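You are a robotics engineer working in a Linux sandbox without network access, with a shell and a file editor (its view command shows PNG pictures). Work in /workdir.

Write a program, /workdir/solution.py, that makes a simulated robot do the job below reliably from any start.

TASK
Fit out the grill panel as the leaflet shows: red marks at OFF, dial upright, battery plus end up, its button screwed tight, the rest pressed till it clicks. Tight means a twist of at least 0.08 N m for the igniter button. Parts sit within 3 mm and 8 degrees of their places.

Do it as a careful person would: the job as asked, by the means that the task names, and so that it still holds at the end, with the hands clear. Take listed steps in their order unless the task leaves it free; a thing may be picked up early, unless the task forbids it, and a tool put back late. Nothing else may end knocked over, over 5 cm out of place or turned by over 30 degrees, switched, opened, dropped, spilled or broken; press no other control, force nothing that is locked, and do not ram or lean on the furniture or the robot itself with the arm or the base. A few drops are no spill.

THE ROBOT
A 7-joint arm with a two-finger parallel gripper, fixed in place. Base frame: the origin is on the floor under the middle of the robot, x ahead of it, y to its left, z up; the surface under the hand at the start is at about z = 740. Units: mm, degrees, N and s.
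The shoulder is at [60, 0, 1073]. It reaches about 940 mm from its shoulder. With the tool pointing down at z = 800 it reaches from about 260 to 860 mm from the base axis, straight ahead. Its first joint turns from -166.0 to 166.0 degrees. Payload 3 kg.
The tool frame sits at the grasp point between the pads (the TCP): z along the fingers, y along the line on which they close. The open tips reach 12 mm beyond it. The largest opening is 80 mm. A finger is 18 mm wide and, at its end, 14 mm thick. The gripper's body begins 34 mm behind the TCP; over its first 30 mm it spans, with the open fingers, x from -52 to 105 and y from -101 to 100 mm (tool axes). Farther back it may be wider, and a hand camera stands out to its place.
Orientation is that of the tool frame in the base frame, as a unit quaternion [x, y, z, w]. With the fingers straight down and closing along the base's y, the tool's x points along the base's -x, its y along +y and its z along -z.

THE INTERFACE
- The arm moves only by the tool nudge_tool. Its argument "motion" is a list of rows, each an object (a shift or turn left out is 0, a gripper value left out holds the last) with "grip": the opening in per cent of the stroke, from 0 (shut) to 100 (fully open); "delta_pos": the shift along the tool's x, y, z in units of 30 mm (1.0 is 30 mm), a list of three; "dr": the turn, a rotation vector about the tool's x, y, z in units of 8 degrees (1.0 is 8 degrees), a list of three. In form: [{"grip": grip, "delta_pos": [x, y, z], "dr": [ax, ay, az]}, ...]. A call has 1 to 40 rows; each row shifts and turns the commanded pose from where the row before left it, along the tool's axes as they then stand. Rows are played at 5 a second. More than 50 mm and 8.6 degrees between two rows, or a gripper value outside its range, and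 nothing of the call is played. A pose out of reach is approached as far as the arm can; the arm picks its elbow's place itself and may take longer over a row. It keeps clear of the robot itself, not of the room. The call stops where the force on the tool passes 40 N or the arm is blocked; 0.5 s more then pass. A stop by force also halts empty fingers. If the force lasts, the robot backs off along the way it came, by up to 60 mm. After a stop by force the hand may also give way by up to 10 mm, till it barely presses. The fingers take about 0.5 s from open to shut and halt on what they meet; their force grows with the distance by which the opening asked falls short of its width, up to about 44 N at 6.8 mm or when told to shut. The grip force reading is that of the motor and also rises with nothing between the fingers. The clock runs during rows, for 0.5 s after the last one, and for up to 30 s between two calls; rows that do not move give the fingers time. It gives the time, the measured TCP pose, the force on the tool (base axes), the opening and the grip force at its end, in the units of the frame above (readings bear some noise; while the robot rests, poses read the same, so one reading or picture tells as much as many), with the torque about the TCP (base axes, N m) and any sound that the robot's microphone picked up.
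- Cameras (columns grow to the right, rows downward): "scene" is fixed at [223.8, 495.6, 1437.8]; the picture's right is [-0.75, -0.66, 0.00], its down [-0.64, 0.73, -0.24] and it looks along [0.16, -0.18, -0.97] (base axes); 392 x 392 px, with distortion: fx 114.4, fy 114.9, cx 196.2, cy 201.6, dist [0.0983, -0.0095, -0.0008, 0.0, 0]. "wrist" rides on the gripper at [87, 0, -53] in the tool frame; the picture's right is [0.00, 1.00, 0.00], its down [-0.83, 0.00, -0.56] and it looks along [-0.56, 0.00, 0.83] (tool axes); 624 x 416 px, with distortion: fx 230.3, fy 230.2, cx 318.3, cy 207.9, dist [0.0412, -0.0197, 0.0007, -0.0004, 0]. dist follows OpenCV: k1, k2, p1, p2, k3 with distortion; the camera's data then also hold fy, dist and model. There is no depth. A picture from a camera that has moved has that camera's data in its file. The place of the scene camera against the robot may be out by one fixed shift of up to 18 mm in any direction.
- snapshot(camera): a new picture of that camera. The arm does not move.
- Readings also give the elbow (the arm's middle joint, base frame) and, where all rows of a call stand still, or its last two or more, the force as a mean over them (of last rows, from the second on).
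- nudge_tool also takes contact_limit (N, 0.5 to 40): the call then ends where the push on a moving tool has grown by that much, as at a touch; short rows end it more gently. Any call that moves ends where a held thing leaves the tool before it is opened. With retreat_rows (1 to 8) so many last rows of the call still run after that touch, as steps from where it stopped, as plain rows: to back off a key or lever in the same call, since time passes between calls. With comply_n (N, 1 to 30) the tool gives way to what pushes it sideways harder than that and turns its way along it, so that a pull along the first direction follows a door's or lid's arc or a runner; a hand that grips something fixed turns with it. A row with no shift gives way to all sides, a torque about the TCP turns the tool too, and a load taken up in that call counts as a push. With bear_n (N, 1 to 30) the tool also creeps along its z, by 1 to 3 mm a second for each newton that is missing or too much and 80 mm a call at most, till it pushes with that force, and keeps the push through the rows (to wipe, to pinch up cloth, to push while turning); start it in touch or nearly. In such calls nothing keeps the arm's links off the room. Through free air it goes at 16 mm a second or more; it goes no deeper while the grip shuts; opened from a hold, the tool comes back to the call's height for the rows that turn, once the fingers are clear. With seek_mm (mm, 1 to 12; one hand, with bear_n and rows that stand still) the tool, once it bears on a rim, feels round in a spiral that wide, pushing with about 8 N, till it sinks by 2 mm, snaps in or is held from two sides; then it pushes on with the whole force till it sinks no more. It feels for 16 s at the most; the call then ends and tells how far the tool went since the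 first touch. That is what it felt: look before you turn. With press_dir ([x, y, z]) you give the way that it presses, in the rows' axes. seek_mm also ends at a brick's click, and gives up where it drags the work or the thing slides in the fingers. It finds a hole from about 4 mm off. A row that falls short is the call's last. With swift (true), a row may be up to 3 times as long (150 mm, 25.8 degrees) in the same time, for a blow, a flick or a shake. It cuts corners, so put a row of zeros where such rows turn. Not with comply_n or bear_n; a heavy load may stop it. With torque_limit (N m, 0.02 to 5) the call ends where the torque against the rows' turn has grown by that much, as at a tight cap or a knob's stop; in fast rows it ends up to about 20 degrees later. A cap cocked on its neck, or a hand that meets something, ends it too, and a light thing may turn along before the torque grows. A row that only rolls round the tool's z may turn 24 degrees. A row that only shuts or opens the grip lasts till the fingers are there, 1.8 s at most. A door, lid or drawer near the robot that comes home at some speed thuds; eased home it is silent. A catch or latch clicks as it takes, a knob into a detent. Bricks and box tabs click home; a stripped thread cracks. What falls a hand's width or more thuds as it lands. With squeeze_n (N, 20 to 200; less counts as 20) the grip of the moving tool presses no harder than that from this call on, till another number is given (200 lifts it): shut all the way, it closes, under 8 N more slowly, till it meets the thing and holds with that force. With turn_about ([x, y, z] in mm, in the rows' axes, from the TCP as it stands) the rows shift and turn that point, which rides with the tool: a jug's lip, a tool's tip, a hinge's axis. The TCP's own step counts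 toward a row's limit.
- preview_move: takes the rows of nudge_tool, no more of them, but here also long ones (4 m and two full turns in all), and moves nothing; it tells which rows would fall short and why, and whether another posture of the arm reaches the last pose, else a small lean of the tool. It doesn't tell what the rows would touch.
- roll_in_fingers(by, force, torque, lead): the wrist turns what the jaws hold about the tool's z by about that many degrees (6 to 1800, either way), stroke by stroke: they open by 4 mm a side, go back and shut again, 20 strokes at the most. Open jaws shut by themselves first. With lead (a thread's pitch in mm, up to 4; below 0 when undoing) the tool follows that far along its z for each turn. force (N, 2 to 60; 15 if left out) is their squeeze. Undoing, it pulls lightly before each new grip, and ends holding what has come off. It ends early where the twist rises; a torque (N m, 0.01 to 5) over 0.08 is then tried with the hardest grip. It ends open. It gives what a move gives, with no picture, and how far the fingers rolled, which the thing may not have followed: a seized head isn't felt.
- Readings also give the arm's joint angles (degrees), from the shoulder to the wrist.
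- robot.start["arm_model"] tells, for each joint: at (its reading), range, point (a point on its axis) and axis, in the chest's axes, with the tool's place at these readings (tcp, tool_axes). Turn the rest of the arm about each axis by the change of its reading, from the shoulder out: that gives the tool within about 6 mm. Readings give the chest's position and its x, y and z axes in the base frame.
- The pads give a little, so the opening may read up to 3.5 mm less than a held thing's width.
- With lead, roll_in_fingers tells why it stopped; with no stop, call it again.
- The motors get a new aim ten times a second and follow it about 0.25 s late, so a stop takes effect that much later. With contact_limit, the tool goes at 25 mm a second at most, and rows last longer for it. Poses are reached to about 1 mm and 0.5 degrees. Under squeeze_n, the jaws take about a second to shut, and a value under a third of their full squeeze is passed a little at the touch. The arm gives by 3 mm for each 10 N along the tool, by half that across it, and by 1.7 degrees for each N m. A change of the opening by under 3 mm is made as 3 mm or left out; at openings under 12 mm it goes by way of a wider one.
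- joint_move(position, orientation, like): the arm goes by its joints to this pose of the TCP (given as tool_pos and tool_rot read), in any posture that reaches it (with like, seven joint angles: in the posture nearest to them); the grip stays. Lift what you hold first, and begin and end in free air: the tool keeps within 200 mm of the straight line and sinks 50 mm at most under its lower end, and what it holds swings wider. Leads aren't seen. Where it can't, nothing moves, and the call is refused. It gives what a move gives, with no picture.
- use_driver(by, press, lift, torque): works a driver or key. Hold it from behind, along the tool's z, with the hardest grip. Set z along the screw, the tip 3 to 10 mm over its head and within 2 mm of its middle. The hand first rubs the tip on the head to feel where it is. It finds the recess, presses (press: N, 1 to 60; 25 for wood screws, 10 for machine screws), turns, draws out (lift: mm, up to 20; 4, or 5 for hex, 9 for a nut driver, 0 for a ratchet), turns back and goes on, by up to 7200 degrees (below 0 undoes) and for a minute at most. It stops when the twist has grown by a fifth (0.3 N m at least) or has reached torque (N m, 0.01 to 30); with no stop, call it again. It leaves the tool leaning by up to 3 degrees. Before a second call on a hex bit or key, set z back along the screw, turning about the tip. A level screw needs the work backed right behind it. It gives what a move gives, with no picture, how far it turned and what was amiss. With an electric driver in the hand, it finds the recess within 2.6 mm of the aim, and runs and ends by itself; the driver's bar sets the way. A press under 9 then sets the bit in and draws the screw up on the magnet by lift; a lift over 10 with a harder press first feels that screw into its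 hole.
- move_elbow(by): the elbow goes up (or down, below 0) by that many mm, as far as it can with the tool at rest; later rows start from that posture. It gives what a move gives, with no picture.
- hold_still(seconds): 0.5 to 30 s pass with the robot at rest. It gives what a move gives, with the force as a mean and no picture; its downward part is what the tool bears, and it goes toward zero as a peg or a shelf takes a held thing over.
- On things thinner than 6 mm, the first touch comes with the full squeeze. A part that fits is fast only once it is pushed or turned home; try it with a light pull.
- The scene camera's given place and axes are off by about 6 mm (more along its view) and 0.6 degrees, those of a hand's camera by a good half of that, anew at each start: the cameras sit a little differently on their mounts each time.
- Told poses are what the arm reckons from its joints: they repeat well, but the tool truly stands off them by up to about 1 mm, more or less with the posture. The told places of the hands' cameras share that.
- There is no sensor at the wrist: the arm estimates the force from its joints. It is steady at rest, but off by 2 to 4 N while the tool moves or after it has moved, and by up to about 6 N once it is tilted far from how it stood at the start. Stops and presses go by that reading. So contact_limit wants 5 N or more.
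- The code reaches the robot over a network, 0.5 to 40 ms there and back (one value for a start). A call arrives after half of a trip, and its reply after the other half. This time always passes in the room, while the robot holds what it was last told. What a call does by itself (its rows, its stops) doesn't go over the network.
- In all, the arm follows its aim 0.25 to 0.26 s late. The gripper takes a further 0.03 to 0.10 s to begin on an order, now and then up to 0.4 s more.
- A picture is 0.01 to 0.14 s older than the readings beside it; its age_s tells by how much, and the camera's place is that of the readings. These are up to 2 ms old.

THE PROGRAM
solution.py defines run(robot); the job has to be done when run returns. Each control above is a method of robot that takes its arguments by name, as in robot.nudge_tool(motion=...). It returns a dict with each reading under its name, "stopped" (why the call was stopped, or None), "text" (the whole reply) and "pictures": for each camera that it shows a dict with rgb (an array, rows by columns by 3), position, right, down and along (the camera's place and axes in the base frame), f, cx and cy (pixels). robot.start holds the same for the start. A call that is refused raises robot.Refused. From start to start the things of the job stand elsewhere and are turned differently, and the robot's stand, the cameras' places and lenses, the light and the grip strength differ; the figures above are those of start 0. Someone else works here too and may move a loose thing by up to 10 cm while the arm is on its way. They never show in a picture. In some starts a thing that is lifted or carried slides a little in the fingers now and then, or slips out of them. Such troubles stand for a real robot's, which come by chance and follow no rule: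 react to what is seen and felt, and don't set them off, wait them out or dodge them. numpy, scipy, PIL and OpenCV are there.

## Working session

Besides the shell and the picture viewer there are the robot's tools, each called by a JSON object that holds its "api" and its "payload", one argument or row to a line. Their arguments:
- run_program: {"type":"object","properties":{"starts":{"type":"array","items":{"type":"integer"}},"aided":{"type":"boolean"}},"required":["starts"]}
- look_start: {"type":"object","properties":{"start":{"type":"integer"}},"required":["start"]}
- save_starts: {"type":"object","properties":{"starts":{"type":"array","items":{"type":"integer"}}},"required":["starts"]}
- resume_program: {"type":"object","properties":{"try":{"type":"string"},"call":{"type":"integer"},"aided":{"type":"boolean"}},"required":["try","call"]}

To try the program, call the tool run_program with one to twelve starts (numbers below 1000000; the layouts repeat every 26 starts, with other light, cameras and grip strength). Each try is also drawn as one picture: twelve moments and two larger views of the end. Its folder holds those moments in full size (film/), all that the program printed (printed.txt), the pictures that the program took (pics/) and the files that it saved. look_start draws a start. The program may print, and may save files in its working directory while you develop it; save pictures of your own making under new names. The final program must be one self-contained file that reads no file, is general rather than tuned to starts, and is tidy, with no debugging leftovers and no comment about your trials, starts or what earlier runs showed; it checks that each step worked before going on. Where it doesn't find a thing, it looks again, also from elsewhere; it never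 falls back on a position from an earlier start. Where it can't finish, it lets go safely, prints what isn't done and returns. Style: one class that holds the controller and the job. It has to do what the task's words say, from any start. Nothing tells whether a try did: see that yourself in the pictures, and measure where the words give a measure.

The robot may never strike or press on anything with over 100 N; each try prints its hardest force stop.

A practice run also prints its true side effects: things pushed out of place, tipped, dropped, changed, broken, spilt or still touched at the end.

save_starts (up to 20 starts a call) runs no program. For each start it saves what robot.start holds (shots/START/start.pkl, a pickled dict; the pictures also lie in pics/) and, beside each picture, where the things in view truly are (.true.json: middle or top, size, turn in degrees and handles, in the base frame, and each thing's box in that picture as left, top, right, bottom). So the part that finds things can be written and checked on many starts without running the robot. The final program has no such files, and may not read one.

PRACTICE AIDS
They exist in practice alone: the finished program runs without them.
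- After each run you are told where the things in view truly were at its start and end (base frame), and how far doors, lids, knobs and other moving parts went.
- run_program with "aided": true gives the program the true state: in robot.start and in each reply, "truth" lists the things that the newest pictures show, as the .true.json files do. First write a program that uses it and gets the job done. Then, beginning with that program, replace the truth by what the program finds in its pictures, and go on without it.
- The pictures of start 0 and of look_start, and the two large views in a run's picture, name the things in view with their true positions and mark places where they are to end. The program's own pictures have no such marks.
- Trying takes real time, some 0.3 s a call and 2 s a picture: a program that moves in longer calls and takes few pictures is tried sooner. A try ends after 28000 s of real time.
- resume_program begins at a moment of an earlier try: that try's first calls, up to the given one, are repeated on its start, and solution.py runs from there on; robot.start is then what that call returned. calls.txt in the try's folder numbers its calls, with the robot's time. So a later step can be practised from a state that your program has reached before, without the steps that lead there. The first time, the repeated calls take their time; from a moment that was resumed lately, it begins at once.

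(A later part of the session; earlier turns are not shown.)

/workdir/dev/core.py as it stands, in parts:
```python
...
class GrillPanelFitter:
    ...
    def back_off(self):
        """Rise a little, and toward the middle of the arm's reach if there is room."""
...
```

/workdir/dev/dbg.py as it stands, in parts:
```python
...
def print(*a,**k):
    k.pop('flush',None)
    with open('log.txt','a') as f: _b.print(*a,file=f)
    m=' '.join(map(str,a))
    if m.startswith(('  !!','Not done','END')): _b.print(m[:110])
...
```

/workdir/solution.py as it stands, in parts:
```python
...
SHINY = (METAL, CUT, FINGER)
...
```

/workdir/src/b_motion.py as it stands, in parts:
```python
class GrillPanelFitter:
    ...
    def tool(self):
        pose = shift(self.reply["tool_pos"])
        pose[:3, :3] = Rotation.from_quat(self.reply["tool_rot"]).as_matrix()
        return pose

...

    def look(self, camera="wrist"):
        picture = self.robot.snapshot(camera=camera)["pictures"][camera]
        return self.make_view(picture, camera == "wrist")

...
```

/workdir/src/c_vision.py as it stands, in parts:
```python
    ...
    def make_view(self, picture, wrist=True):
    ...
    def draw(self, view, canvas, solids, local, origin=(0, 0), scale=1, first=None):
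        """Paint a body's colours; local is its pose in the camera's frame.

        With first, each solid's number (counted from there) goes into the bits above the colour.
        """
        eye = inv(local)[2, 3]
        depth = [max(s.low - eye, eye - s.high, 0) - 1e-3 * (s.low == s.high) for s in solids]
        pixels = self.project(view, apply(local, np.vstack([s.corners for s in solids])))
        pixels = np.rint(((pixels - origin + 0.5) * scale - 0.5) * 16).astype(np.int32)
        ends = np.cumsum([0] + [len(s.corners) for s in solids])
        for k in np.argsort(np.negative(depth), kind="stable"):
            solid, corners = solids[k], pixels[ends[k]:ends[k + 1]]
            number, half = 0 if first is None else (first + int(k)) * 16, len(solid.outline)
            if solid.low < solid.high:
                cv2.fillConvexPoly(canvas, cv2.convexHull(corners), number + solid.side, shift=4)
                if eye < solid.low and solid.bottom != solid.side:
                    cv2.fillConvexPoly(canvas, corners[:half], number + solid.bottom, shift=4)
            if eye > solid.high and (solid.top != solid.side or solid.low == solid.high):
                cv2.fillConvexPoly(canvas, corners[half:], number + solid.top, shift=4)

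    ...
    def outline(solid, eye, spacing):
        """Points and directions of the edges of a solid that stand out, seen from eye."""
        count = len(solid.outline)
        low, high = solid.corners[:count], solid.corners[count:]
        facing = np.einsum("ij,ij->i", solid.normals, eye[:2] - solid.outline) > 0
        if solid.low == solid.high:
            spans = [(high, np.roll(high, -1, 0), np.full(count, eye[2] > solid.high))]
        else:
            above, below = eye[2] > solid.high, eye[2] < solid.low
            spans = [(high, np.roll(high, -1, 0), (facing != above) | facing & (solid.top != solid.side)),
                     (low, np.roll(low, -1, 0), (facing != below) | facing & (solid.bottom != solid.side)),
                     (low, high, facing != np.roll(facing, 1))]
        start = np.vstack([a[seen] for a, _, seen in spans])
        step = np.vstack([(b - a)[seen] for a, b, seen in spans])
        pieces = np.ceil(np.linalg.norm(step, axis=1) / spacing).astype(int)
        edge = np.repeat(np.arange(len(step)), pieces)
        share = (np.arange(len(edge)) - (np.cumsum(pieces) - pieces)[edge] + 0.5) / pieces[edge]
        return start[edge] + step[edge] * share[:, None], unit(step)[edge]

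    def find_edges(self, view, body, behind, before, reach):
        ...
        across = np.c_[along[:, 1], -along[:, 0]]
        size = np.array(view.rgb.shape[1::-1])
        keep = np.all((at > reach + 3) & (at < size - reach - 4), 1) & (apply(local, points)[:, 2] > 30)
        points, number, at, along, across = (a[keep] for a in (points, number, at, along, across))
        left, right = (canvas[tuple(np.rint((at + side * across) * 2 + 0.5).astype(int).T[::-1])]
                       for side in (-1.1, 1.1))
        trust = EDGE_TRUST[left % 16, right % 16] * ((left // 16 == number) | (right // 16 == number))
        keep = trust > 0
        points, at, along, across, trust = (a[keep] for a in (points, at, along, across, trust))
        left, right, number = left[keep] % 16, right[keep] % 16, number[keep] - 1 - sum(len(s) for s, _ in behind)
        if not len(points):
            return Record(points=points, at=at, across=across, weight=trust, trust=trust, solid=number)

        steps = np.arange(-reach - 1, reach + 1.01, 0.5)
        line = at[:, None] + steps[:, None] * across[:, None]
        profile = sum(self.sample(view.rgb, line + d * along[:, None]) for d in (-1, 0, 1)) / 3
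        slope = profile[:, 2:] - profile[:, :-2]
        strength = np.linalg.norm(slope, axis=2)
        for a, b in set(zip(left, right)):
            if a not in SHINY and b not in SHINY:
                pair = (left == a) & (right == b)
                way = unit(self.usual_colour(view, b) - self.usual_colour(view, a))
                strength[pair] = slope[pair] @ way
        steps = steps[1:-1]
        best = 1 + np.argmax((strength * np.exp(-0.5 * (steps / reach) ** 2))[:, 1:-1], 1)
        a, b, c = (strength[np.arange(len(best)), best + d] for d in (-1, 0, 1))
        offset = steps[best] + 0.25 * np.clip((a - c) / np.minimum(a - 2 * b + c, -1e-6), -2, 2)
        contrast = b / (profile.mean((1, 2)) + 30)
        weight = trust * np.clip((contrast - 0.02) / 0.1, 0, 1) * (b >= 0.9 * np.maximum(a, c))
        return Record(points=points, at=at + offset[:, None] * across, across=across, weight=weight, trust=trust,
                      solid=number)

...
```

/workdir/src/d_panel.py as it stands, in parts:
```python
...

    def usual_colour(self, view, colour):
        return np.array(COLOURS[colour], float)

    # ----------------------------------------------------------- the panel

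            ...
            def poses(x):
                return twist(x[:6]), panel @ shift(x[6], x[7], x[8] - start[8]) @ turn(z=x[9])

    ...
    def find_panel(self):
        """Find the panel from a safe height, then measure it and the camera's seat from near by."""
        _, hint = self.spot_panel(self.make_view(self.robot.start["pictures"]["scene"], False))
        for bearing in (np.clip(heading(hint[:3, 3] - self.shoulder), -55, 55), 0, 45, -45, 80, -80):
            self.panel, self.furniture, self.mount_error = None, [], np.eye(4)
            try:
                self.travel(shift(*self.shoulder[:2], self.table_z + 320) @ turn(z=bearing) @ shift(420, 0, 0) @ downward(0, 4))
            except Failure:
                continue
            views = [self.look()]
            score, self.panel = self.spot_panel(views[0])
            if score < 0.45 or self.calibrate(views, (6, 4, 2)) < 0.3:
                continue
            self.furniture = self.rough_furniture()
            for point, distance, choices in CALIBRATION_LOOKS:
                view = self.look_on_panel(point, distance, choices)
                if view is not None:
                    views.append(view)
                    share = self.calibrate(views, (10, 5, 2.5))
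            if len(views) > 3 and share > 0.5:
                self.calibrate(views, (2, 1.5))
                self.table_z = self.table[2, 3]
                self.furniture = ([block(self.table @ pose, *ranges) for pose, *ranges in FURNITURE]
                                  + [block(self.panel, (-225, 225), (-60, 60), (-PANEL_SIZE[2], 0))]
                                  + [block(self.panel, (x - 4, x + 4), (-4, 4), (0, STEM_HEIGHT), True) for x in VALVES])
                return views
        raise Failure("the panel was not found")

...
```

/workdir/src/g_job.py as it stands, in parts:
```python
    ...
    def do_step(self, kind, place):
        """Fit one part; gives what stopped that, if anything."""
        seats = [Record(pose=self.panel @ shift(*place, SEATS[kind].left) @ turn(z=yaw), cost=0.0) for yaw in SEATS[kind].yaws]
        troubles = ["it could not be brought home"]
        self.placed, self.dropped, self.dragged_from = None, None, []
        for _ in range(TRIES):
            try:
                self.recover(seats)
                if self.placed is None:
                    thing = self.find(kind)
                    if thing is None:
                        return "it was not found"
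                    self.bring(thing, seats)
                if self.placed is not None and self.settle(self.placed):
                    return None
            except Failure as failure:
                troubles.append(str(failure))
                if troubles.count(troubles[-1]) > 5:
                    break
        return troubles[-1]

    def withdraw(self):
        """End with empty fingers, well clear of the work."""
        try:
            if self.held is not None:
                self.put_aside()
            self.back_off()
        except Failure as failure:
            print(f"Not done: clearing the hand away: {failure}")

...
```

```bash
cd /workdir && cat > src/a_head.py <<'EOF'
"""Fit out the grill panel: bezels, knobs, thermometer, igniter and rockers.

The wrist camera finds the panel and the loose parts by matching simple solid
models with its pictures. Each part is then gripped (stood up or moved first,
if it lies badly), lowered into its place by feel, pressed or screwed home and
looked at once more.

Lengths are in mm, angles in degrees, forces in N. A pose is a 4 x 4 matrix.
The panel's frame has x to the right, y to the back (toward OFF) and z = 0 on
its face. A part's frame has z along the way it is pulled out, z = 0 at its
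lower end and y toward its red mark.
"""
import cv2
import numpy as np
from scipy.optimize import least_squares
from scipy.spatial.transform import Rotation


class Record:
    """A bundle of named values."""

    def __init__(self, **values):
        self.__dict__.update(values)


class Failure(Exception):
    """A step did not work."""


TROUBLES = (Failure, ValueError, cv2.error)


# ---------------------------------------------------------------- geometry

UP = np.array([0.0, 0.0, 1.0])


def unit(v):
    v = np.asarray(v, float)
    return v / np.maximum(np.linalg.norm(v, axis=-1, keepdims=True), 1e-12)


def polar(radius, degrees):
    return radius * np.cos(np.radians(degrees)), radius * np.sin(np.radians(degrees))


def heading(v):
    return float(np.degrees(np.arctan2(v[1], v[0])))


def angle(a, b):
    return float(np.degrees(np.arccos(np.clip(unit(a) @ unit(b), -1, 1))))


def wrap(degrees):
    return (degrees + 180) % 360 - 180


def both_ways(*sizes):
    return (0,) + tuple(sign * size for size in sizes for sign in (1, -1))


def shift(x, y=None, z=None):
    pose = np.eye(4)
    pose[:3, 3] = x if y is None else (x, y, z)
    return pose


def turn(x=0.0, y=0.0, z=0.0):
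    """The pose that turns by this rotation vector."""
    pose = np.eye(4)
    pose[:3, :3] = cv2.Rodrigues(np.radians([x, y, z], dtype=float))[0]
    return pose


def twist(six):
    return shift(six[:3]) @ turn(*six[3:])


def turn_of(pose):
    return Rotation.from_matrix(pose[:3, :3]).as_rotvec(degrees=True)


def inv(pose):
    out = np.eye(4)
    out[:3, :3] = pose[:3, :3].T
    out[:3, 3] = -pose[:3, :3].T @ pose[:3, 3]
    return out


def apply(pose, points):
    return np.asarray(points, float) @ pose[:3, :3].T + pose[:3, 3]


def gap(a, b):
    """Distance and angle between two poses."""
    return float(np.linalg.norm(a[:3, 3] - b[:3, 3])), float(np.linalg.norm(turn_of(inv(a) @ b)))


# ----------------------------------------------- blocks, for keeping clear

def block(pose, xs, ys, zs, rounded=False):
    """A box, or a cylinder about z, that spans these ranges of the frame pose."""
    ranges = np.array([xs, ys, zs], float)
    return pose @ shift(ranges.mean(1)), (ranges[:, 1] - ranges[:, 0]) / 2, rounded


def rod(start, end, radius):
    pose = shift(start)
    pose[:3, :3] = Rotation.align_vectors([end - start], [UP])[0].as_matrix()
    return block(pose, (-radius, radius), (-radius, radius), (0, np.linalg.norm(end - start)), True)


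def clearances(these, those):
    """A lower bound on the distance from each of these blocks to each of those."""
    (pose_a, half_a, round_a), (pose_b, half_b, round_b) = (map(np.array, zip(*b)) for b in (these, those))
    count = (len(these), len(those))
    axes_a = np.broadcast_to(pose_a[:, None, :3, :3].swapaxes(2, 3), count + (3, 3))
    axes_b = np.broadcast_to(pose_b[None, :, :3, :3].swapaxes(2, 3), count + (3, 3))
    between = (pose_b[None, :, :3, 3] - pose_a[:, None, :3, 3])[:, :, None]
    corner = np.clip(between @ axes_a.swapaxes(2, 3), -half_a[:, None, None], half_a[:, None, None]) @ axes_a
    ways = np.concatenate([axes_a, axes_b, between - corner,
                           np.cross(axes_a[:, :, :, None], axes_b[:, :, None]).reshape(count + (9, 3)),
                           np.cross(axes_b[:, :, 2:], np.cross(between - corner, axes_b[:, :, 2:])),
                           np.cross(axes_a[:, :, 2:], np.cross(between, axes_a[:, :, 2:]))], 2)
    valid = np.linalg.norm(ways, axis=-1) > 1e-3
    ways = unit(ways)
    apart = np.abs((ways * between).sum(-1))
    for axes, half, rounded in ((axes_a, half_a[:, None, None], round_a[:, None, None]),
                                (axes_b, half_b[None, :, None], round_b[None, :, None])):
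        x, y, z = np.moveaxis(np.abs(ways @ axes.swapaxes(2, 3)) * half, -1, 0)
        apart -= z + np.where(rounded, np.hypot(x, y), x + y)
    return np.where(valid, apart, -1e3).max(-1)


# ----------------------------------------------------------------- colours

TABLE, BLACK, RED, BLUE, YELLOW, WHITE, METAL, WOOD, STEEL, CUT, FLANK, FINGER, RIBS = range(13)

# Rough RGB values, which tell which way the colour changes across an edge; shiny things have none.
COLOURS = {TABLE: (135, 102, 78), BLACK: (45, 45, 48), RED: (200, 45, 40), BLUE: (35, 65, 160),
           YELLOW: (190, 150, 50), WHITE: (210, 210, 212), WOOD: (150, 105, 55), STEEL: (170, 175, 185),
           FLANK: (90, 75, 62), RIBS: (55, 55, 58)}

# The weight of an edge between two colours, where it is less than 1.
FAINT_EDGES = {(METAL, TABLE): 0.4, (METAL, BLACK): 0.3, (METAL, WHITE): 0.3, (FLANK, TABLE): 0.0,
               (FLANK, BLACK): 0.0, (FLANK, FINGER): 0.0, (YELLOW, CUT): 0.0, (FINGER, TABLE): 0.0,
               (RIBS, METAL): 0.3, (RIBS, BLACK): 0.3, (RIBS, FLANK): 0.0}
EDGE_TRUST = np.array([[FAINT_EDGES.get((a, b), FAINT_EDGES.get((b, a), float(a != b))) for a in range(16)]
                       for b in range(16)])

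# Each colour as a mixture of (share, means, spreads) in warmth, greenness and brightness,
# all as log ratios to the table round about.
PALE = ((1.0, (-0.47, -0.02, 0.45), (0.12, 0.05, 0.33)),)
MIRRORED_SKY = ((1.0, (-0.72, -0.11, 0.0), (0.13, 0.06, 0.3)),)
TONES = {TABLE: ((0.7, (0, 0, 0), (0.055, 0.04, 0.17)), (0.15, (0, -0.01, -0.4), (0.08, 0.05, 0.25)),
                 (0.05, (-0.14, -0.02, -0.55), (0.06, 0.04, 0.15)), (0.1, (0.1, 0.02, 0.4), (0.12, 0.04, 0.25))),
         BLACK: ((0.7, (-0.44, -0.03, -0.55), (0.11, 0.05, 0.33)), (0.3, (-0.2, -0.02, -1.0), (0.12, 0.06, 0.35))),
         RIBS: ((1.0, (-0.12, -0.02, -0.9), (0.16, 0.06, 0.35)),),
         RED: ((0.55, (0.72, -0.98, -0.1), (0.25, 0.25, 0.4)), (0.25, (0.2, -0.55, 0), (0.25, 0.16, 0.5)),
               (0.2, (-0.15, -0.3, 0.2), (0.18, 0.09, 0.4))),
         BLUE: ((0.6, (-1.3, -0.26, -0.3), (0.3, 0.15, 0.45)), (0.4, (-0.85, -0.12, -0.7), (0.2, 0.09, 0.4))),
         YELLOW: ((1.0, (0.3, 0.48, 0), (0.22, 0.15, 0.5)),),
         WHITE: PALE,
         STEEL: PALE,
         METAL: ((0.5, (-0.42, -0.02, 0.2), (0.16, 0.05, 0.45)), (0.5, (-0.02, 0, -0.2), (0.11, 0.05, 0.25))),
         WOOD: ((1.0, (0.26, 0.14, 0), (0.09, 0.05, 0.33)),)}


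# ------------------------------------------- solids, for matching pictures

def ring(radius, x=0.0, y=0.0, corners=32):
    a = np.linspace(0, 2 * np.pi, corners, endpoint=False)
    radius = radius * 2 / (1 + np.cos(np.pi / corners))
    return np.c_[x + radius * np.cos(a), y + radius * np.sin(a)]


def oblong(width, depth, x=0.0, y=0.0):
    return np.array([[1, 1], [-1, 1], [-1, -1], [1, -1]]) * [width / 2, depth / 2] + [x, y]


def bevelled(width, depth, cut):
    """An oblong with its corners cut off."""
    long, wide = oblong(width, depth - 2 * cut), oblong(width - 2 * cut, depth)
    return np.array([long[0], wide[0], wide[1], long[1], long[2], wide[2], wide[3], long[3]])


def divided(outline, pieces):
    """The same outline with more corners, so that it bends with the lens."""
    return np.vstack([np.linspace(a, b, pieces, endpoint=False) for a, b in zip(outline, np.roll(outline, -1, 0))])


def prism(outline, low, high, side, top=None):
    """A convex outline (anticlockwise) drawn out along z, with its colours; flat, it is a print."""
    outline = np.asarray(outline, float)
    step = np.roll(outline, -1, 0) - outline
    corners = np.vstack([np.c_[outline, np.full(len(outline), z)] for z in (low, high)])
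    return Record(outline=outline, normals=np.c_[step[:, 1], -step[:, 0]], corners=corners,
                  low=low, high=high, side=side, top=side if top is None else top)


def band(inner, outer, start, end, z, colour):
    """A printed arc, from angle start to angle end."""
    rays = np.transpose(polar(1, np.linspace(start, end, 6)))
    return [prism([p * inner, p * outer, q * outer, q * inner], z, z, colour) for p, q in zip(rays, rays[1:])]


EOF
cat > src/a_models.py <<'EOF'
# --------------------------------------------------------------- the robot

JOINT_MARGINS = np.array([[5, -5], [5, -5], [5, -5], [27, -4], [5, -5], [6, -6], [7, -7]], float)
MOUNT = shift(87.9, 1.15, -53.4) @ turn(y=-34) @ turn(z=90)  # the wrist camera in the tool's frame
PALM_EDGE = (21.5, 0.0, -33.5)  # where the hand begins to hide that camera's view
TIP = 12.7  # from the TCP to the tips of the shut fingers
FINGER_BLOCKS = slice(7, 13)  # which of the hand's blocks are the fingers
HAND_MARGINS = np.array([3.0] * 7 + [0.5, 1.0, 2.0] * 2)[:, None]  # the room that each of them needs
STANDOFF = 50.0  # the length of the straight way in to a grasp
LOW_FLIGHT = 35.0  # the least height over the table in free moves


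def downward(bearing, lean=0.0):
    """Fingers down with the camera behind them, seen along bearing; a lean swings them ahead."""
    return turn(z=bearing) @ turn(y=180 - lean)


def hand_blocks(tool, width):
    """The gripper, its camera, the wrist and the fingers at this opening."""
    half = width / 2
    blocks = [block(tool, (-27, 27), (-106, 106), (-72, -33.5)),
              block(tool, (-36, 36), (-106, 106), (-130, -72)),
              block(tool, (-55, 0), (-23, 23), (-88, -43)),
              block(tool @ shift(87, 0, -53) @ turn(y=-34), (-14, 9.5), (-20, 20), (-30, 4)),
              block(tool, (20, 95), (-10, 10), (-100, -58)),
              block(tool, (-28, 28), (-105, 80), (-170, -105)),
              block(tool, (-52, 52), (-52, 52), (-275, -100), True)]
    for side in (1, -1):
        blocks += [block(tool, (-9, 9), sorted([side * half, side * (half + 14)]), (-6, 12)),
                   block(tool, (-11, 11), sorted([side * (half + 7), side * (half + 21)]), (-14, -3)),
                   block(tool, (-12, 12), sorted([side * (half + 10), side * (half + 26)]), (-34, -12))]
    return blocks


def finger_shape(width, side):
    """One finger, drawn out along the tool's x; its outline is in (-z, y) of the tool."""
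    def piece(points, half, colour):
        points = np.array(points, float) + [0, width / 2]
        return prism(points if side > 0 else points[::-1] * [1, -1], -half, half, colour)

    return [piece([(-9.4, 9.3), (6.2, 9.3), (6.2, 14.2), (-9.4, 14.2)], 8.8, FINGER),
            piece([(6.2, 7.3), (21, 16.5), (21, 25.5), (6.2, 15.2)], 10.4, FINGER),
            piece([(21, 11.5), (45, 11.5), (45, 25.5), (21, 25.5)], 10.4, FINGER),
            piece([(-9.4, 0), (6.2, 0), (6.2, 2), (-9.4, 2)], 8.8, FLANK),
            piece([(-9.4, 2), (6.2, 2), (6.2, 9.3), (-9.4, 9.3)], 8.8, BLACK)]


# ------------------------------------------------- the panel and the bench

PANEL_SIZE = (449.2, 119.0, 55.0)
VALVES = (-100.0, -20.0, 60.0)
STEM_HEIGHT = 24.0
DIAL_HOLE = -175.0
IGNITER_HOLE = 130.0
ROCKER_HOLES = {"red rocker": (190.0, -28.0), "blue rocker": (190.0, 28.0)}
PANEL = ([prism(divided(oblong(*PANEL_SIZE[:2]), 10), -PANEL_SIZE[2], 0, FLANK, STEEL),
          prism(ring(4.8, DIAL_HOLE, corners=16), 0, 0, BLACK),
          prism(oblong(23.0, 23.0, IGNITER_HOLE), 0, 0, CUT)]
         + [prism(oblong(19.7, 27.3, *hole), 0, 0, CUT) for hole in ROCKER_HOLES.values()]
         + [prism(oblong(31.6, 24.2, x), 0, 0, CUT) for x in VALVES]
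         + [prism(ring(3.75, x, corners=16), 0, STEM_HEIGHT, YELLOW) for x in VALVES])

# What stands round the panel, on the table under its middle: pose and ranges of each box.
FURNITURE = ([(shift(-495, 315, 0) @ turn(z=4), (-182, 182), (-112, 112), (0, 81)),
              (shift(525, 325, 0) @ turn(z=-3), (-172, 172), (-122, 122), (0, 71)),
              (shift(5, 165, 0) @ turn(x=54), (-213, 213), (0, 332), (-60, 4)),
              (np.eye(4), (-215, 225), (175, 400), (0, 15)),
              (np.eye(4), (-215, 225), (260, 400), (0, 130)),
              (np.eye(4), (-900, 900), (450, 500), (0, 400))]
             + [(shift(x, 0, 0), (-23, 23), (-92, 92), (0, 9)) for x in (-164, 164)])
WORK_AREA = ((-660, 660), (-330, 440))  # where parts are looked for
SAFE_AREA = ((-580, 580), (-265, 330))  # where they may be slid to

# Looks: a spot in the panel's frame, the camera's distance, and (bearing, steepness) pairs, best first.
CALIBRATION_LOOKS = (((0, 0, 0), 250, ((0, 72), (0, 62), (0, 54))),
                     ((-90, 0, 0), 160, ((-80, 62), (-60, 62), (-40, 62))),
                     ((-20, 0, 0), 210, ((180, 75), (160, 80), (-160, 80), (140, 75), (-140, 75))),
                     ((130, 0, 0), 160, ((80, 62), (60, 62), (40, 62))),
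                     ((20, 0, 0), 165, ((0, 66), (0, 56))))
FROM_BEHIND = [(180, 90), (160, 90), (-160, 90), (135, 90), (-135, 90), (0, 80), (0, 70), (0, 60)]
FROM_FRONT = [(0, 80), (0, 68)] + FROM_BEHIND
FROM_LEFT, FROM_RIGHT = ([(side * bearing, steepness) for steepness in (70, 58, 48) for bearing in (70, 45, 100, 20)]
                         for side in (-1, 1))
SURVEYS = ([((370, 20), 350, FROM_BEHIND), ((300, -170), 350, FROM_FRONT), ((0, -100), 350, FROM_BEHIND),
            ((-300, -170), 350, FROM_FRONT), ((-370, 20), 350, FROM_BEHIND)],
           [((-420, -150), 300, FROM_RIGHT), ((-380, 130), 300, FROM_RIGHT), ((-130, -190), 300, FROM_LEFT),
            ((-100, 90), 260, FROM_FRONT), ((100, 90), 260, FROM_FRONT), ((130, -190), 300, FROM_RIGHT),
            ((380, 130), 300, FROM_LEFT), ((420, -150), 300, FROM_LEFT)])
CLOSE_LOOKS = [(0, 80), (0, 68), (30, 72), (-30, 72), (70, 62), (-70, 62), (110, 62), (-110, 62), (45, 55), (-45, 55),
               (180, 80), (150, 68), (-150, 68), (0, 56), (60, 80), (-60, 80), (25, 46), (-25, 46), (0, 44)]


EOF
cat > src/a_parts.py <<'EOF'
# --------------------------------------------------------------- the parts

def rocker_shape(colour):
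    return [prism(oblong(18.5, 25.4), 0.5, 18.1, BLACK), prism(bevelled(23.8, 30.7, 1.4), 18.1, 21, BLACK),
            prism(bevelled(18.0, 24.9, 1.6), 21, 29.7, colour)]


SHAPES = {
    "bezel": [prism(oblong(30, 22.6), 0, 5, BLACK), prism(ring(27.5), 5, 15, BLACK),
              prism([(0, 18.2), (7, 26.4), (-7, 26.4)], 15.3, 15.3, RED),
              *(prism(ring(size, *polar(23.5, a), corners=12), 15.3, 15.3, WHITE)
                for size, a in ((3.0, 170), (2.5, 205), (2.0, 240), (1.5, 270)))],
    "knob": [prism(ring(18.8), 0.2, 1.8, METAL), prism(ring(19.35), 1.8, 25.5, RIBS),
             prism(ring(18.9), 25.5, 26, METAL), prism(ring(17.0), 26, 28.1, METAL, STEEL),
             prism(oblong(4.25, 16.5, 0, 8.7), 28.3, 28.3, RED)],
    "thermometer": [prism(ring(2.0, corners=10), 0, 22, STEEL), prism(ring(4.0, corners=12), 22, 32.8, STEEL),
                    prism(ring(24.85), 32.8, 44.4, METAL), prism(ring(22.9), 44.4, 46, METAL, WHITE),
                    *band(16.7, 20.4, 120, 215, 46.3, BLUE), *band(16.7, 20.4, 35, 120, 46.3, YELLOW),
                    *band(16.7, 20.4, -35, 35, 46.3, RED)],
    "housing": [prism(bevelled(21.45, 21.45, 0.95), 0.5, 36.15, BLACK), prism(ring(15.8), 36.15, 39.8, BLACK),
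                prism(ring(9.95), 39.8, 51.8, BLACK)],
    "battery": [prism(ring(7.0, corners=16), 0.7, 34.1, BLUE), prism(ring(7.0, corners=16), 34.1, 48.9, WHITE),
                prism(ring(2.65, corners=12), 48.9, 50.5, METAL)],
    "button": [prism(ring(14.3), 0.7, 20.6, BLACK), prism(ring(11.4), 20.6, 22.4, RED),
               prism(ring(10.75), 22.4, 24.6, RED), prism(ring(4.0, corners=12), 24.6, 27, RED)],
    "red rocker": rocker_shape(RED),
    "blue rocker": rocker_shape(BLUE),
    "block": [prism(oblong(140, 50), 0, 38, WOOD),
              *(prism(ring(size, x, corners=16), 38, 38, BLACK) for size, x in ((7.5, 40), (5, -30)))]}
HEIGHTS = {kind: max(solid.high for solid in shape) for kind, shape in SHAPES.items()}
COUNTS = {kind: 3 if kind in ("bezel", "knob") else 1 for kind in SHAPES}
BATTERY_FOOT = 20.0  # how high over the table the battery stands in the wooden block

# The ways a thing can lie: its tilt, its possible spins about its own axis, and the turn
# about the vertical after which it looks the same.
ROLLING = tuple(range(0, 360, 60))
RESTS = {"bezel": ((0, (0,), 360), (90, ROLLING, 360), (180, (0,), 180)),
         "knob": ((0, (0,), 360), (90, (0, 120, 240), 360), (180, (0,), 1)),
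         "thermometer": ((0, (0,), 360), (54, ROLLING, 360), (90, ROLLING, 360), (180, (0,), 1)),
         "housing": ((0, (0,), 90), (83, (0,), 360), (180, (0,), 90)),
         "battery": ((0, (0,), 1), (90, (0,), 360)),
         "button": ((0, (0,), 1), (90, (0,), 360), (180, (0,), 1)),
         "block": ((0, (0,), 360),),
         **dict.fromkeys(ROCKER_HOLES, ((0, (0,), 180), (81, (0,), 360), (82, (90,), 360), (180, (0,), 180)))}

# How a part is held. From above: the heights of the TCP on it, the best first. From the side:
# the height of the pads' middle. For both, the widths across its x and y; a round part has one.
GRIPS = {"bezel": Record(above=(20.5, 23), above_widths=(55,), side=11, side_widths=(55,)),
         "knob": Record(above=(21, 26, 30), above_widths=(38,), side=16, side_widths=(38,)),
         "thermometer": Record(above=(47,), above_widths=(50,), side=40, side_widths=(50,)),
         "housing": Record(above=(53.5,), above_widths=(20,), side=22, side_widths=(22, 22)),
         "battery": Record(above=(51,), above_widths=(14,), side=45, side_widths=(14,)),
         "button": Record(above=(19, 23, 26), above_widths=(28,), side=13, side_widths=(28,)),
         **dict.fromkeys(ROCKER_HOLES, Record(above=(34.5,), above_widths=(18, 25), side=19.5, side_widths=(24, 31)))}
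UPSIDE_DOWN_GRIPS = {"bezel": Record(side=6.5, side_widths=(55,)),
                     **dict.fromkeys(ROCKER_HOLES, Record(side=4.5, side_widths=(18.5, 25.4)))}


def corners_of(kind):
    return np.vstack([np.zeros(3)] + [solid.corners for solid in SHAPES[kind]])


def span_of(kind, direction):
    return np.ptp(corners_of(kind) @ direction)


def middle_of(thing):
    return apply(thing.pose, [0, 0, HEIGHTS[thing.kind] / 2])


def resting(kind, tilt, spin=0.0):
    """The pose of a thing that lies on z = 0 with its middle over the origin."""
    pose = turn(y=-tilt) @ turn(z=spin) @ shift(0, 0, -HEIGHTS[kind] / 2)
    return shift(0, 0, -apply(pose, corners_of(kind))[:, 2].min()) @ pose


def blocks_of(kind, pose):
    return [block(pose, *zip(solid.corners.min(0), solid.corners.max(0)), len(solid.outline) > 8)
            for solid in SHAPES[kind] if solid.high > solid.low]


def shape_above(kind, level):
    """The shape of a part, less what is hidden below this level of its own."""
    return [prism(solid.outline, max(solid.low, level), solid.high, solid.side, solid.top)
            for solid in SHAPES[kind] if solid.high > level + 0.1]


# ------------------------------------------------------------- the leaflet

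def seat_of(home, rim, yaws, left=None, caught=4.0, hidden=0.0, push=30, clicks=True, lean=0):
    """How a part sits in the panel.

    The levels of its lower end at home, where it would meet a rim and where the hand leaves it; how
    near that the seat has caught it; the level below which it is hidden; the turns that are right;
    the hardest push that it is given; how far the hand may lean on it.
    """
    return Record(home=home, rim=rim, yaws=yaws, left=home if left is None else left, caught=caught,
                  hidden=hidden, push=push, clicks=clicks, lean=lean)


SEATS = {"bezel": seat_of(-5.0, 0.0, (0,), caught=2.5, push=23, clicks=False),
         "knob": seat_of(10.0, STEM_HEIGHT, (0,)),
         "thermometer": seat_of(-31.0, 0.0, (0,), caught=15.0, lean=36),
         "housing": seat_of(-35.0, 0.0, (0, 90, 180, 270)),
         "battery": seat_of(-30.0, 17.0, range(0, 360, 30), left=-18.0, hidden=17.0, clicks=False, lean=50),
         "button": seat_of(5.5, 17.0, range(0, 360, 30), left=11.5, caught=2.5, push=23, clicks=False),
         **dict.fromkeys(ROCKER_HOLES, seat_of(-17.2, 0.0, (0, 180)))}
FITTED_SHAPES = {kind: shape_above(kind, seat.hidden - seat.home) for kind, seat in SEATS.items()}
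BATTERY_IN_BLOCK = shape_above("battery", HEIGHTS["block"] - BATTERY_FOOT)

STEPS = [*((kind, (x, 0.0)) for kind in ("bezel", "knob") for x in VALVES),
         ("thermometer", (DIAL_HOLE, 0.0)),
         *((kind, (IGNITER_HOLE, 0.0)) for kind in ("housing", "battery", "button")),
         *ROCKER_HOLES.items()]
THREAD_PITCH = 2.0
TIGHT = 0.2  # N m, the twist that the button is given
FLUSH = 1.4  # a part that looks higher than this is pressed again
STRAIGHT = 5.0  # one that looks turned by more is set again
TRIES = 16  # the most moves spent on one step


EOF
python - <<'EOF'
import re
def sub(f,a,b,n=1):
    s=open('src/'+f).read(); assert s.count(a)>=1,(f,a); assert n==0 or s.count(a)==n,(f,a,s.count(a))
    open('src/'+f,'w').write(s.replace(a,b))
sub('b_motion.py','''    def look(self, camera="wrist"):
        picture = self.robot.snapshot(camera=camera)["pictures"][camera]
        return self.make_view(picture, camera == "wrist")''','''    def look(self):
        return self.make_view(self.robot.snapshot(camera="wrist")["pictures"]["wrist"])''')
sub('c_vision.py','''                if eye < solid.low and solid.bottom != solid.side:
                    cv2.fillConvexPoly(canvas, corners[:half], number + solid.bottom, shift=4)
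''','')
sub('c_vision.py','(low, np.roll(low, -1, 0), (facing != below) | facing & (solid.bottom != solid.side)),','(low, np.roll(low, -1, 0), facing != below),')
sub('c_vision.py','''        points, at, along, across, trust = (a[keep] for a in (points, at, along, across, trust))
        left, right, number = left[keep] % 16, right[keep] % 16, number[keep] - 1 - sum(len(s) for s, _ in behind)
''','''        points, at, along, across, trust, left, right = (
            a[keep] for a in (points, at, along, across, trust, left % 16, right % 16))
''')
sub('c_vision.py','weight=trust, trust=trust, solid=number)','weight=trust, trust=trust)')
sub('c_vision.py','''weight=weight, trust=trust,
                      solid=number)''','weight=weight, trust=trust)')
sub('c_vision.py','''            if a not in SHINY and b not in SHINY:
                pair = (left == a) & (right == b)
                way = unit(self.usual_colour(view, b) - self.usual_colour(view, a))
                strength[pair] = slope[pair] @ way
''','''            if a in COLOURS and b in COLOURS:
                pair = (left == a) & (right == b)
                strength[pair] = slope[pair] @ unit(np.subtract(COLOURS[b], COLOURS[a]))
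''')
sub('d_panel.py','''    def usual_colour(self, view, colour):
        return np.array(COLOURS[colour], float)

''','')
sub('d_panel.py','                return views\n','                return\n')
sub('g_job.py','''            except Failure as failure:
                troubles''','''            except TROUBLES as failure:
                troubles''')
sub('g_job.py','''            self.back_off()
        except Failure as failure:''','''            self.back_off()
            self.back_off()
        except TROUBLES as failure:''')
sub('g_job.py','''        except Failure as failure:
            print(f"Not done: the whole''','''        except TROUBLES as failure:
            print(f"Not done: the whole''')
EOF
grep -n "wrap(" src/*.py | grep -v "def wrap"; dev/build.sh; python -c "
import sys; sys.path.insert(0,'dev'); sys.path.insert(0,'/tmp')
import core, core_old, numpy as np
print(np.abs(core.MOUNT-core_old.MOUNT).max(), np.abs(core.EDGE_TRUST-core_old.EDGE_TRUST).max())
def same(a,b):
    if hasattr(a,'__dict__'): return all(same(v,getattr(b,k)) for k,v in vars(a).items())
    if isinstance(a,dict): return set(a)==set(b) and all(same(a[k],b[k]) for k in a)
    if isinstance(a,(list,tuple)): return len(a)==len(b) and all(same(x,y) for x,y in zip(a,b))
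    if isinstance(a,np.ndarray): return np.allclose(a,b,atol=1e-4)
    return a==b
for n in dir(core):
    if n.isupper() and hasattr(core_old,n) and not same(getattr(core,n),getattr(core_old,n)): print('DIFF',n)
print([n for n in dir(core_old) if not hasattr(core,n)], list(core.SHAPES)==list(core_old.SHAPES))
"; awk 'length>120 {print FILENAME":"FNR": "$0}' src/*.py
```

```text
src/b_motion.py:112:            joints = self.solve(target, np.r_[seed[:6], wrap(seed[6] + 45) - 45])
src/b_travel.py:100:        spin = wrap(heading(target[:3, 1]) - heading(self.tool[:3, 1]))
2.229620494675899e-05 0.0
DIFF PALE
['FROM_MIDDLE', 'SHINY', 'pair', 'trust'] True
src/b_motion.py:151:         return all(self.glide(shift(way * distance) @ target, 4.0, contact_limit=contact_limit) for distance in distances)
src/b_travel.py:61:                     if all(self.sweep_is_clear(a, b, obstacles + [self.layer(LOW_FLIGHT)], load) for a, b in zip(way, way[1:])):
src/b_travel.py:72:         """Poses toward a target, with this turn about the vertical, each just high enough to pass over what lies there."""
src/b_travel.py:94:             if joints is None or np.abs(joints - before).max() > 40 or clearances(self.arm_blocks(joints), obstacles).min() < 8:
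src/c_vision.py:73:         return self.mounted() if spot[2] < 0 and beside.any() and np.all((eye[:2] * np.sign(spot[:2]) < half)[beside]) else []
src/c_vision.py:166:                 view, body, list(behind), self.screens(view, body[1][:3, 3]) + list(before) + self.fingers(view), reach))
src/d_panel.py:46:             score = (inside[..., 0] / np.prod(inner) + (around - inside)[..., 1] / (np.prod(outer) - np.prod(inner))) / 2
src/d_panel.py:92:                 self.travel(shift(*self.shoulder[:2], self.table_z + 320) @ turn(z=bearing) @ shift(420, 0, 0) @ downward(0, 4))
src/d_panel.py:110:                                   + [block(self.panel, (x - 4, x + 4), (-4, 4), (0, STEM_HEIGHT), True) for x in VALVES])
src/e_parts.py:29:         tones = np.dstack([tones[..., 0] + tones[..., 1], tones[..., 1] - tones[..., 0], tones[..., 2]]).astype(np.float32)
src/e_parts.py:55:             view.odds[..., colour] = np.clip(np.log(chance[colour] / (chance[TABLE] if colour == WOOD else bare)), -3, 3)
src/e_parts.py:185:         mask = cv2.morphologyEx(cv2.morphologyEx(mask, cv2.MORPH_CLOSE, np.ones((3, 3))), cv2.MORPH_OPEN, np.ones((3, 3)))
src/e_parts.py:187:         depth = cv2.distanceTransform(cv2.copyMakeBorder(mask, 1, 1, 1, 1, cv2.BORDER_CONSTANT), cv2.DIST_L2, 3)[1:-1, 1:-1]
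src/e_parts.py:197:             if area < 14 and stats[label, cv2.CC_STAT_AREA] * area > 110 and depth[rows[k], columns[k]] ** 2 * area > 12:
src/e_parts.py:218:                 likely = [kind for kind in kinds if tried[-1][2] < self.panel[2, 3] or kind in self.strays and self.missing(kind) > 0]
src/e_parts.py:256:                 angle((downward(outward + bearing, 56 - steepness) @ MOUNT)[:3, 2], view.told[:3, 2]) > 27 for view in views)]
src/e_parts.py:282:             windows = [self.window(view, middle_of(thing), 85 if thing.kind == "block" else 42, np.zeros_like(view.open))
src/e_parts.py:310:         return (sorted(self.known(kind)[:wanted], key=awkwardness) + [thing for thing in self.gone if thing.kind == kind][:3]
src/e_parts.py:311:                 + sorted((thing for thing in self.things if self.missing(thing.kind) < 0), key=lambda thing: -thing.tilt))
src/f_grasp.py:21:         return [self.grasp(UP * height, 0, closing, -UP, width, span_of(thing.kind, closing), (height - grip.above[0]) / 4)
src/f_grasp.py:41:         return [self.grasp(UP * grip.side, back, closing, self.leaning(thing, closing, lean), width, span_of(thing.kind, closing))
src/f_grasp.py:52:         grasps = [grasp for back in backs for roll in rolls for grasp in self.leaning_grasps(thing, back, roll)[::1 + 2 * (roll != 0)]
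src/f_grasp.py:62:             grasps += [self.grasp(UP * height / 2, back, closing, self.leaning(thing, closing, lean), height, span_of(kind, closing))
src/f_grasp.py:63:                        for closing in (unit(UP - up * up[2]) * sign for sign in (1, -1)) for back in (3, *backs) for lean in leans]
src/f_grasp.py:169:                 if clearances(hand_blocks(tool, 0)[:FINGER_BLOCKS.start], [self.layer(0)]).min() > 4 and tool[2, 2] < -0.5:
src/f_grasp.py:204:         ways = [(tilt, self.leaning_grasps) for tilt in tilts] + [(thing.tilt, self.makeshift_grasps)] * (thing.tilt in tilts)
src/f_grasp.py:212:                     useful = tilt == 0 < now[1] or self.plan_fitting(thing, seats) or ahead and self.plan_staging(thing, seats, ahead - 1)
src/f_grasp.py:229:         if thing not in self.things or self.refine(thing, [view]) < 0.3 or np.linalg.norm(middle_of(thing) - before) > 3.5:
src/f_grasp.py:252:             raise Failure(f"the {thing.kind} was missed" if reached else f"the fingers met something by the {thing.kind}")
src/f_grasp.py:253:         self.things, self.fitted = ([other for other in group if other is not thing] for group in (self.things, self.fitted))
src/f_grasp.py:254:         self.held = Record(kind=thing.kind, pose=shift(0, -apply(pose, plan.grasp.centre)[1], 0) @ pose, width=self.width)
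src/f_grasp.py:288:                 tool = shift(spot) @ turn(z=heading(spot - self.shoulder) - heading(at - self.shoulder) + by) @ shift(-at) @ self.tool
src/f_grasp.py:295:                     self.dropped = Record(kind=part.kind, pose=self.tool @ self.held.pose, tilt=0, rolls=False, score=0.0)
src/f_grasp.py:324:         plan = self.plan_touch(thing, [top] + [top + 9 * inward] * (thing.kind in ("bezel", "knob") and thing.tilt != 90))
src/f_grasp.py:330:             room = min(min(self.room(way @ plan.tool, obstacles, 0), clearances(blocks_of(thing.kind, way @ thing.pose), obstacles).min())
src/g_job.py:5:         return [(PANEL, self.panel)] + [(FITTED_SHAPES[part.kind], part.pose) for part in self.fitted if part is not without]
src/g_job.py:14:             return self.fit_edges([view], SHAPES[kind], lambda x: pads @ twist(x[:6]) @ inv(pads) @ start @ turn(z=x[6]),
src/g_job.py:28:         hiding = self.mounted()[1:] + [(PANEL[-len(VALVES):], self.panel), (SHAPES[self.held.kind], view.tool @ self.held.pose)]
src/g_job.py:151:         return max([seen] + [self.fit_seated(part, views, seen.high, skew) for skew in (-16, -8, 8, 16)], key=lambda other: other.share)
src/g_job.py:221:         seats = [Record(pose=self.panel @ shift(*place, SEATS[kind].left) @ turn(z=yaw), cost=0.0) for yaw in SEATS[kind].yaws]
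```

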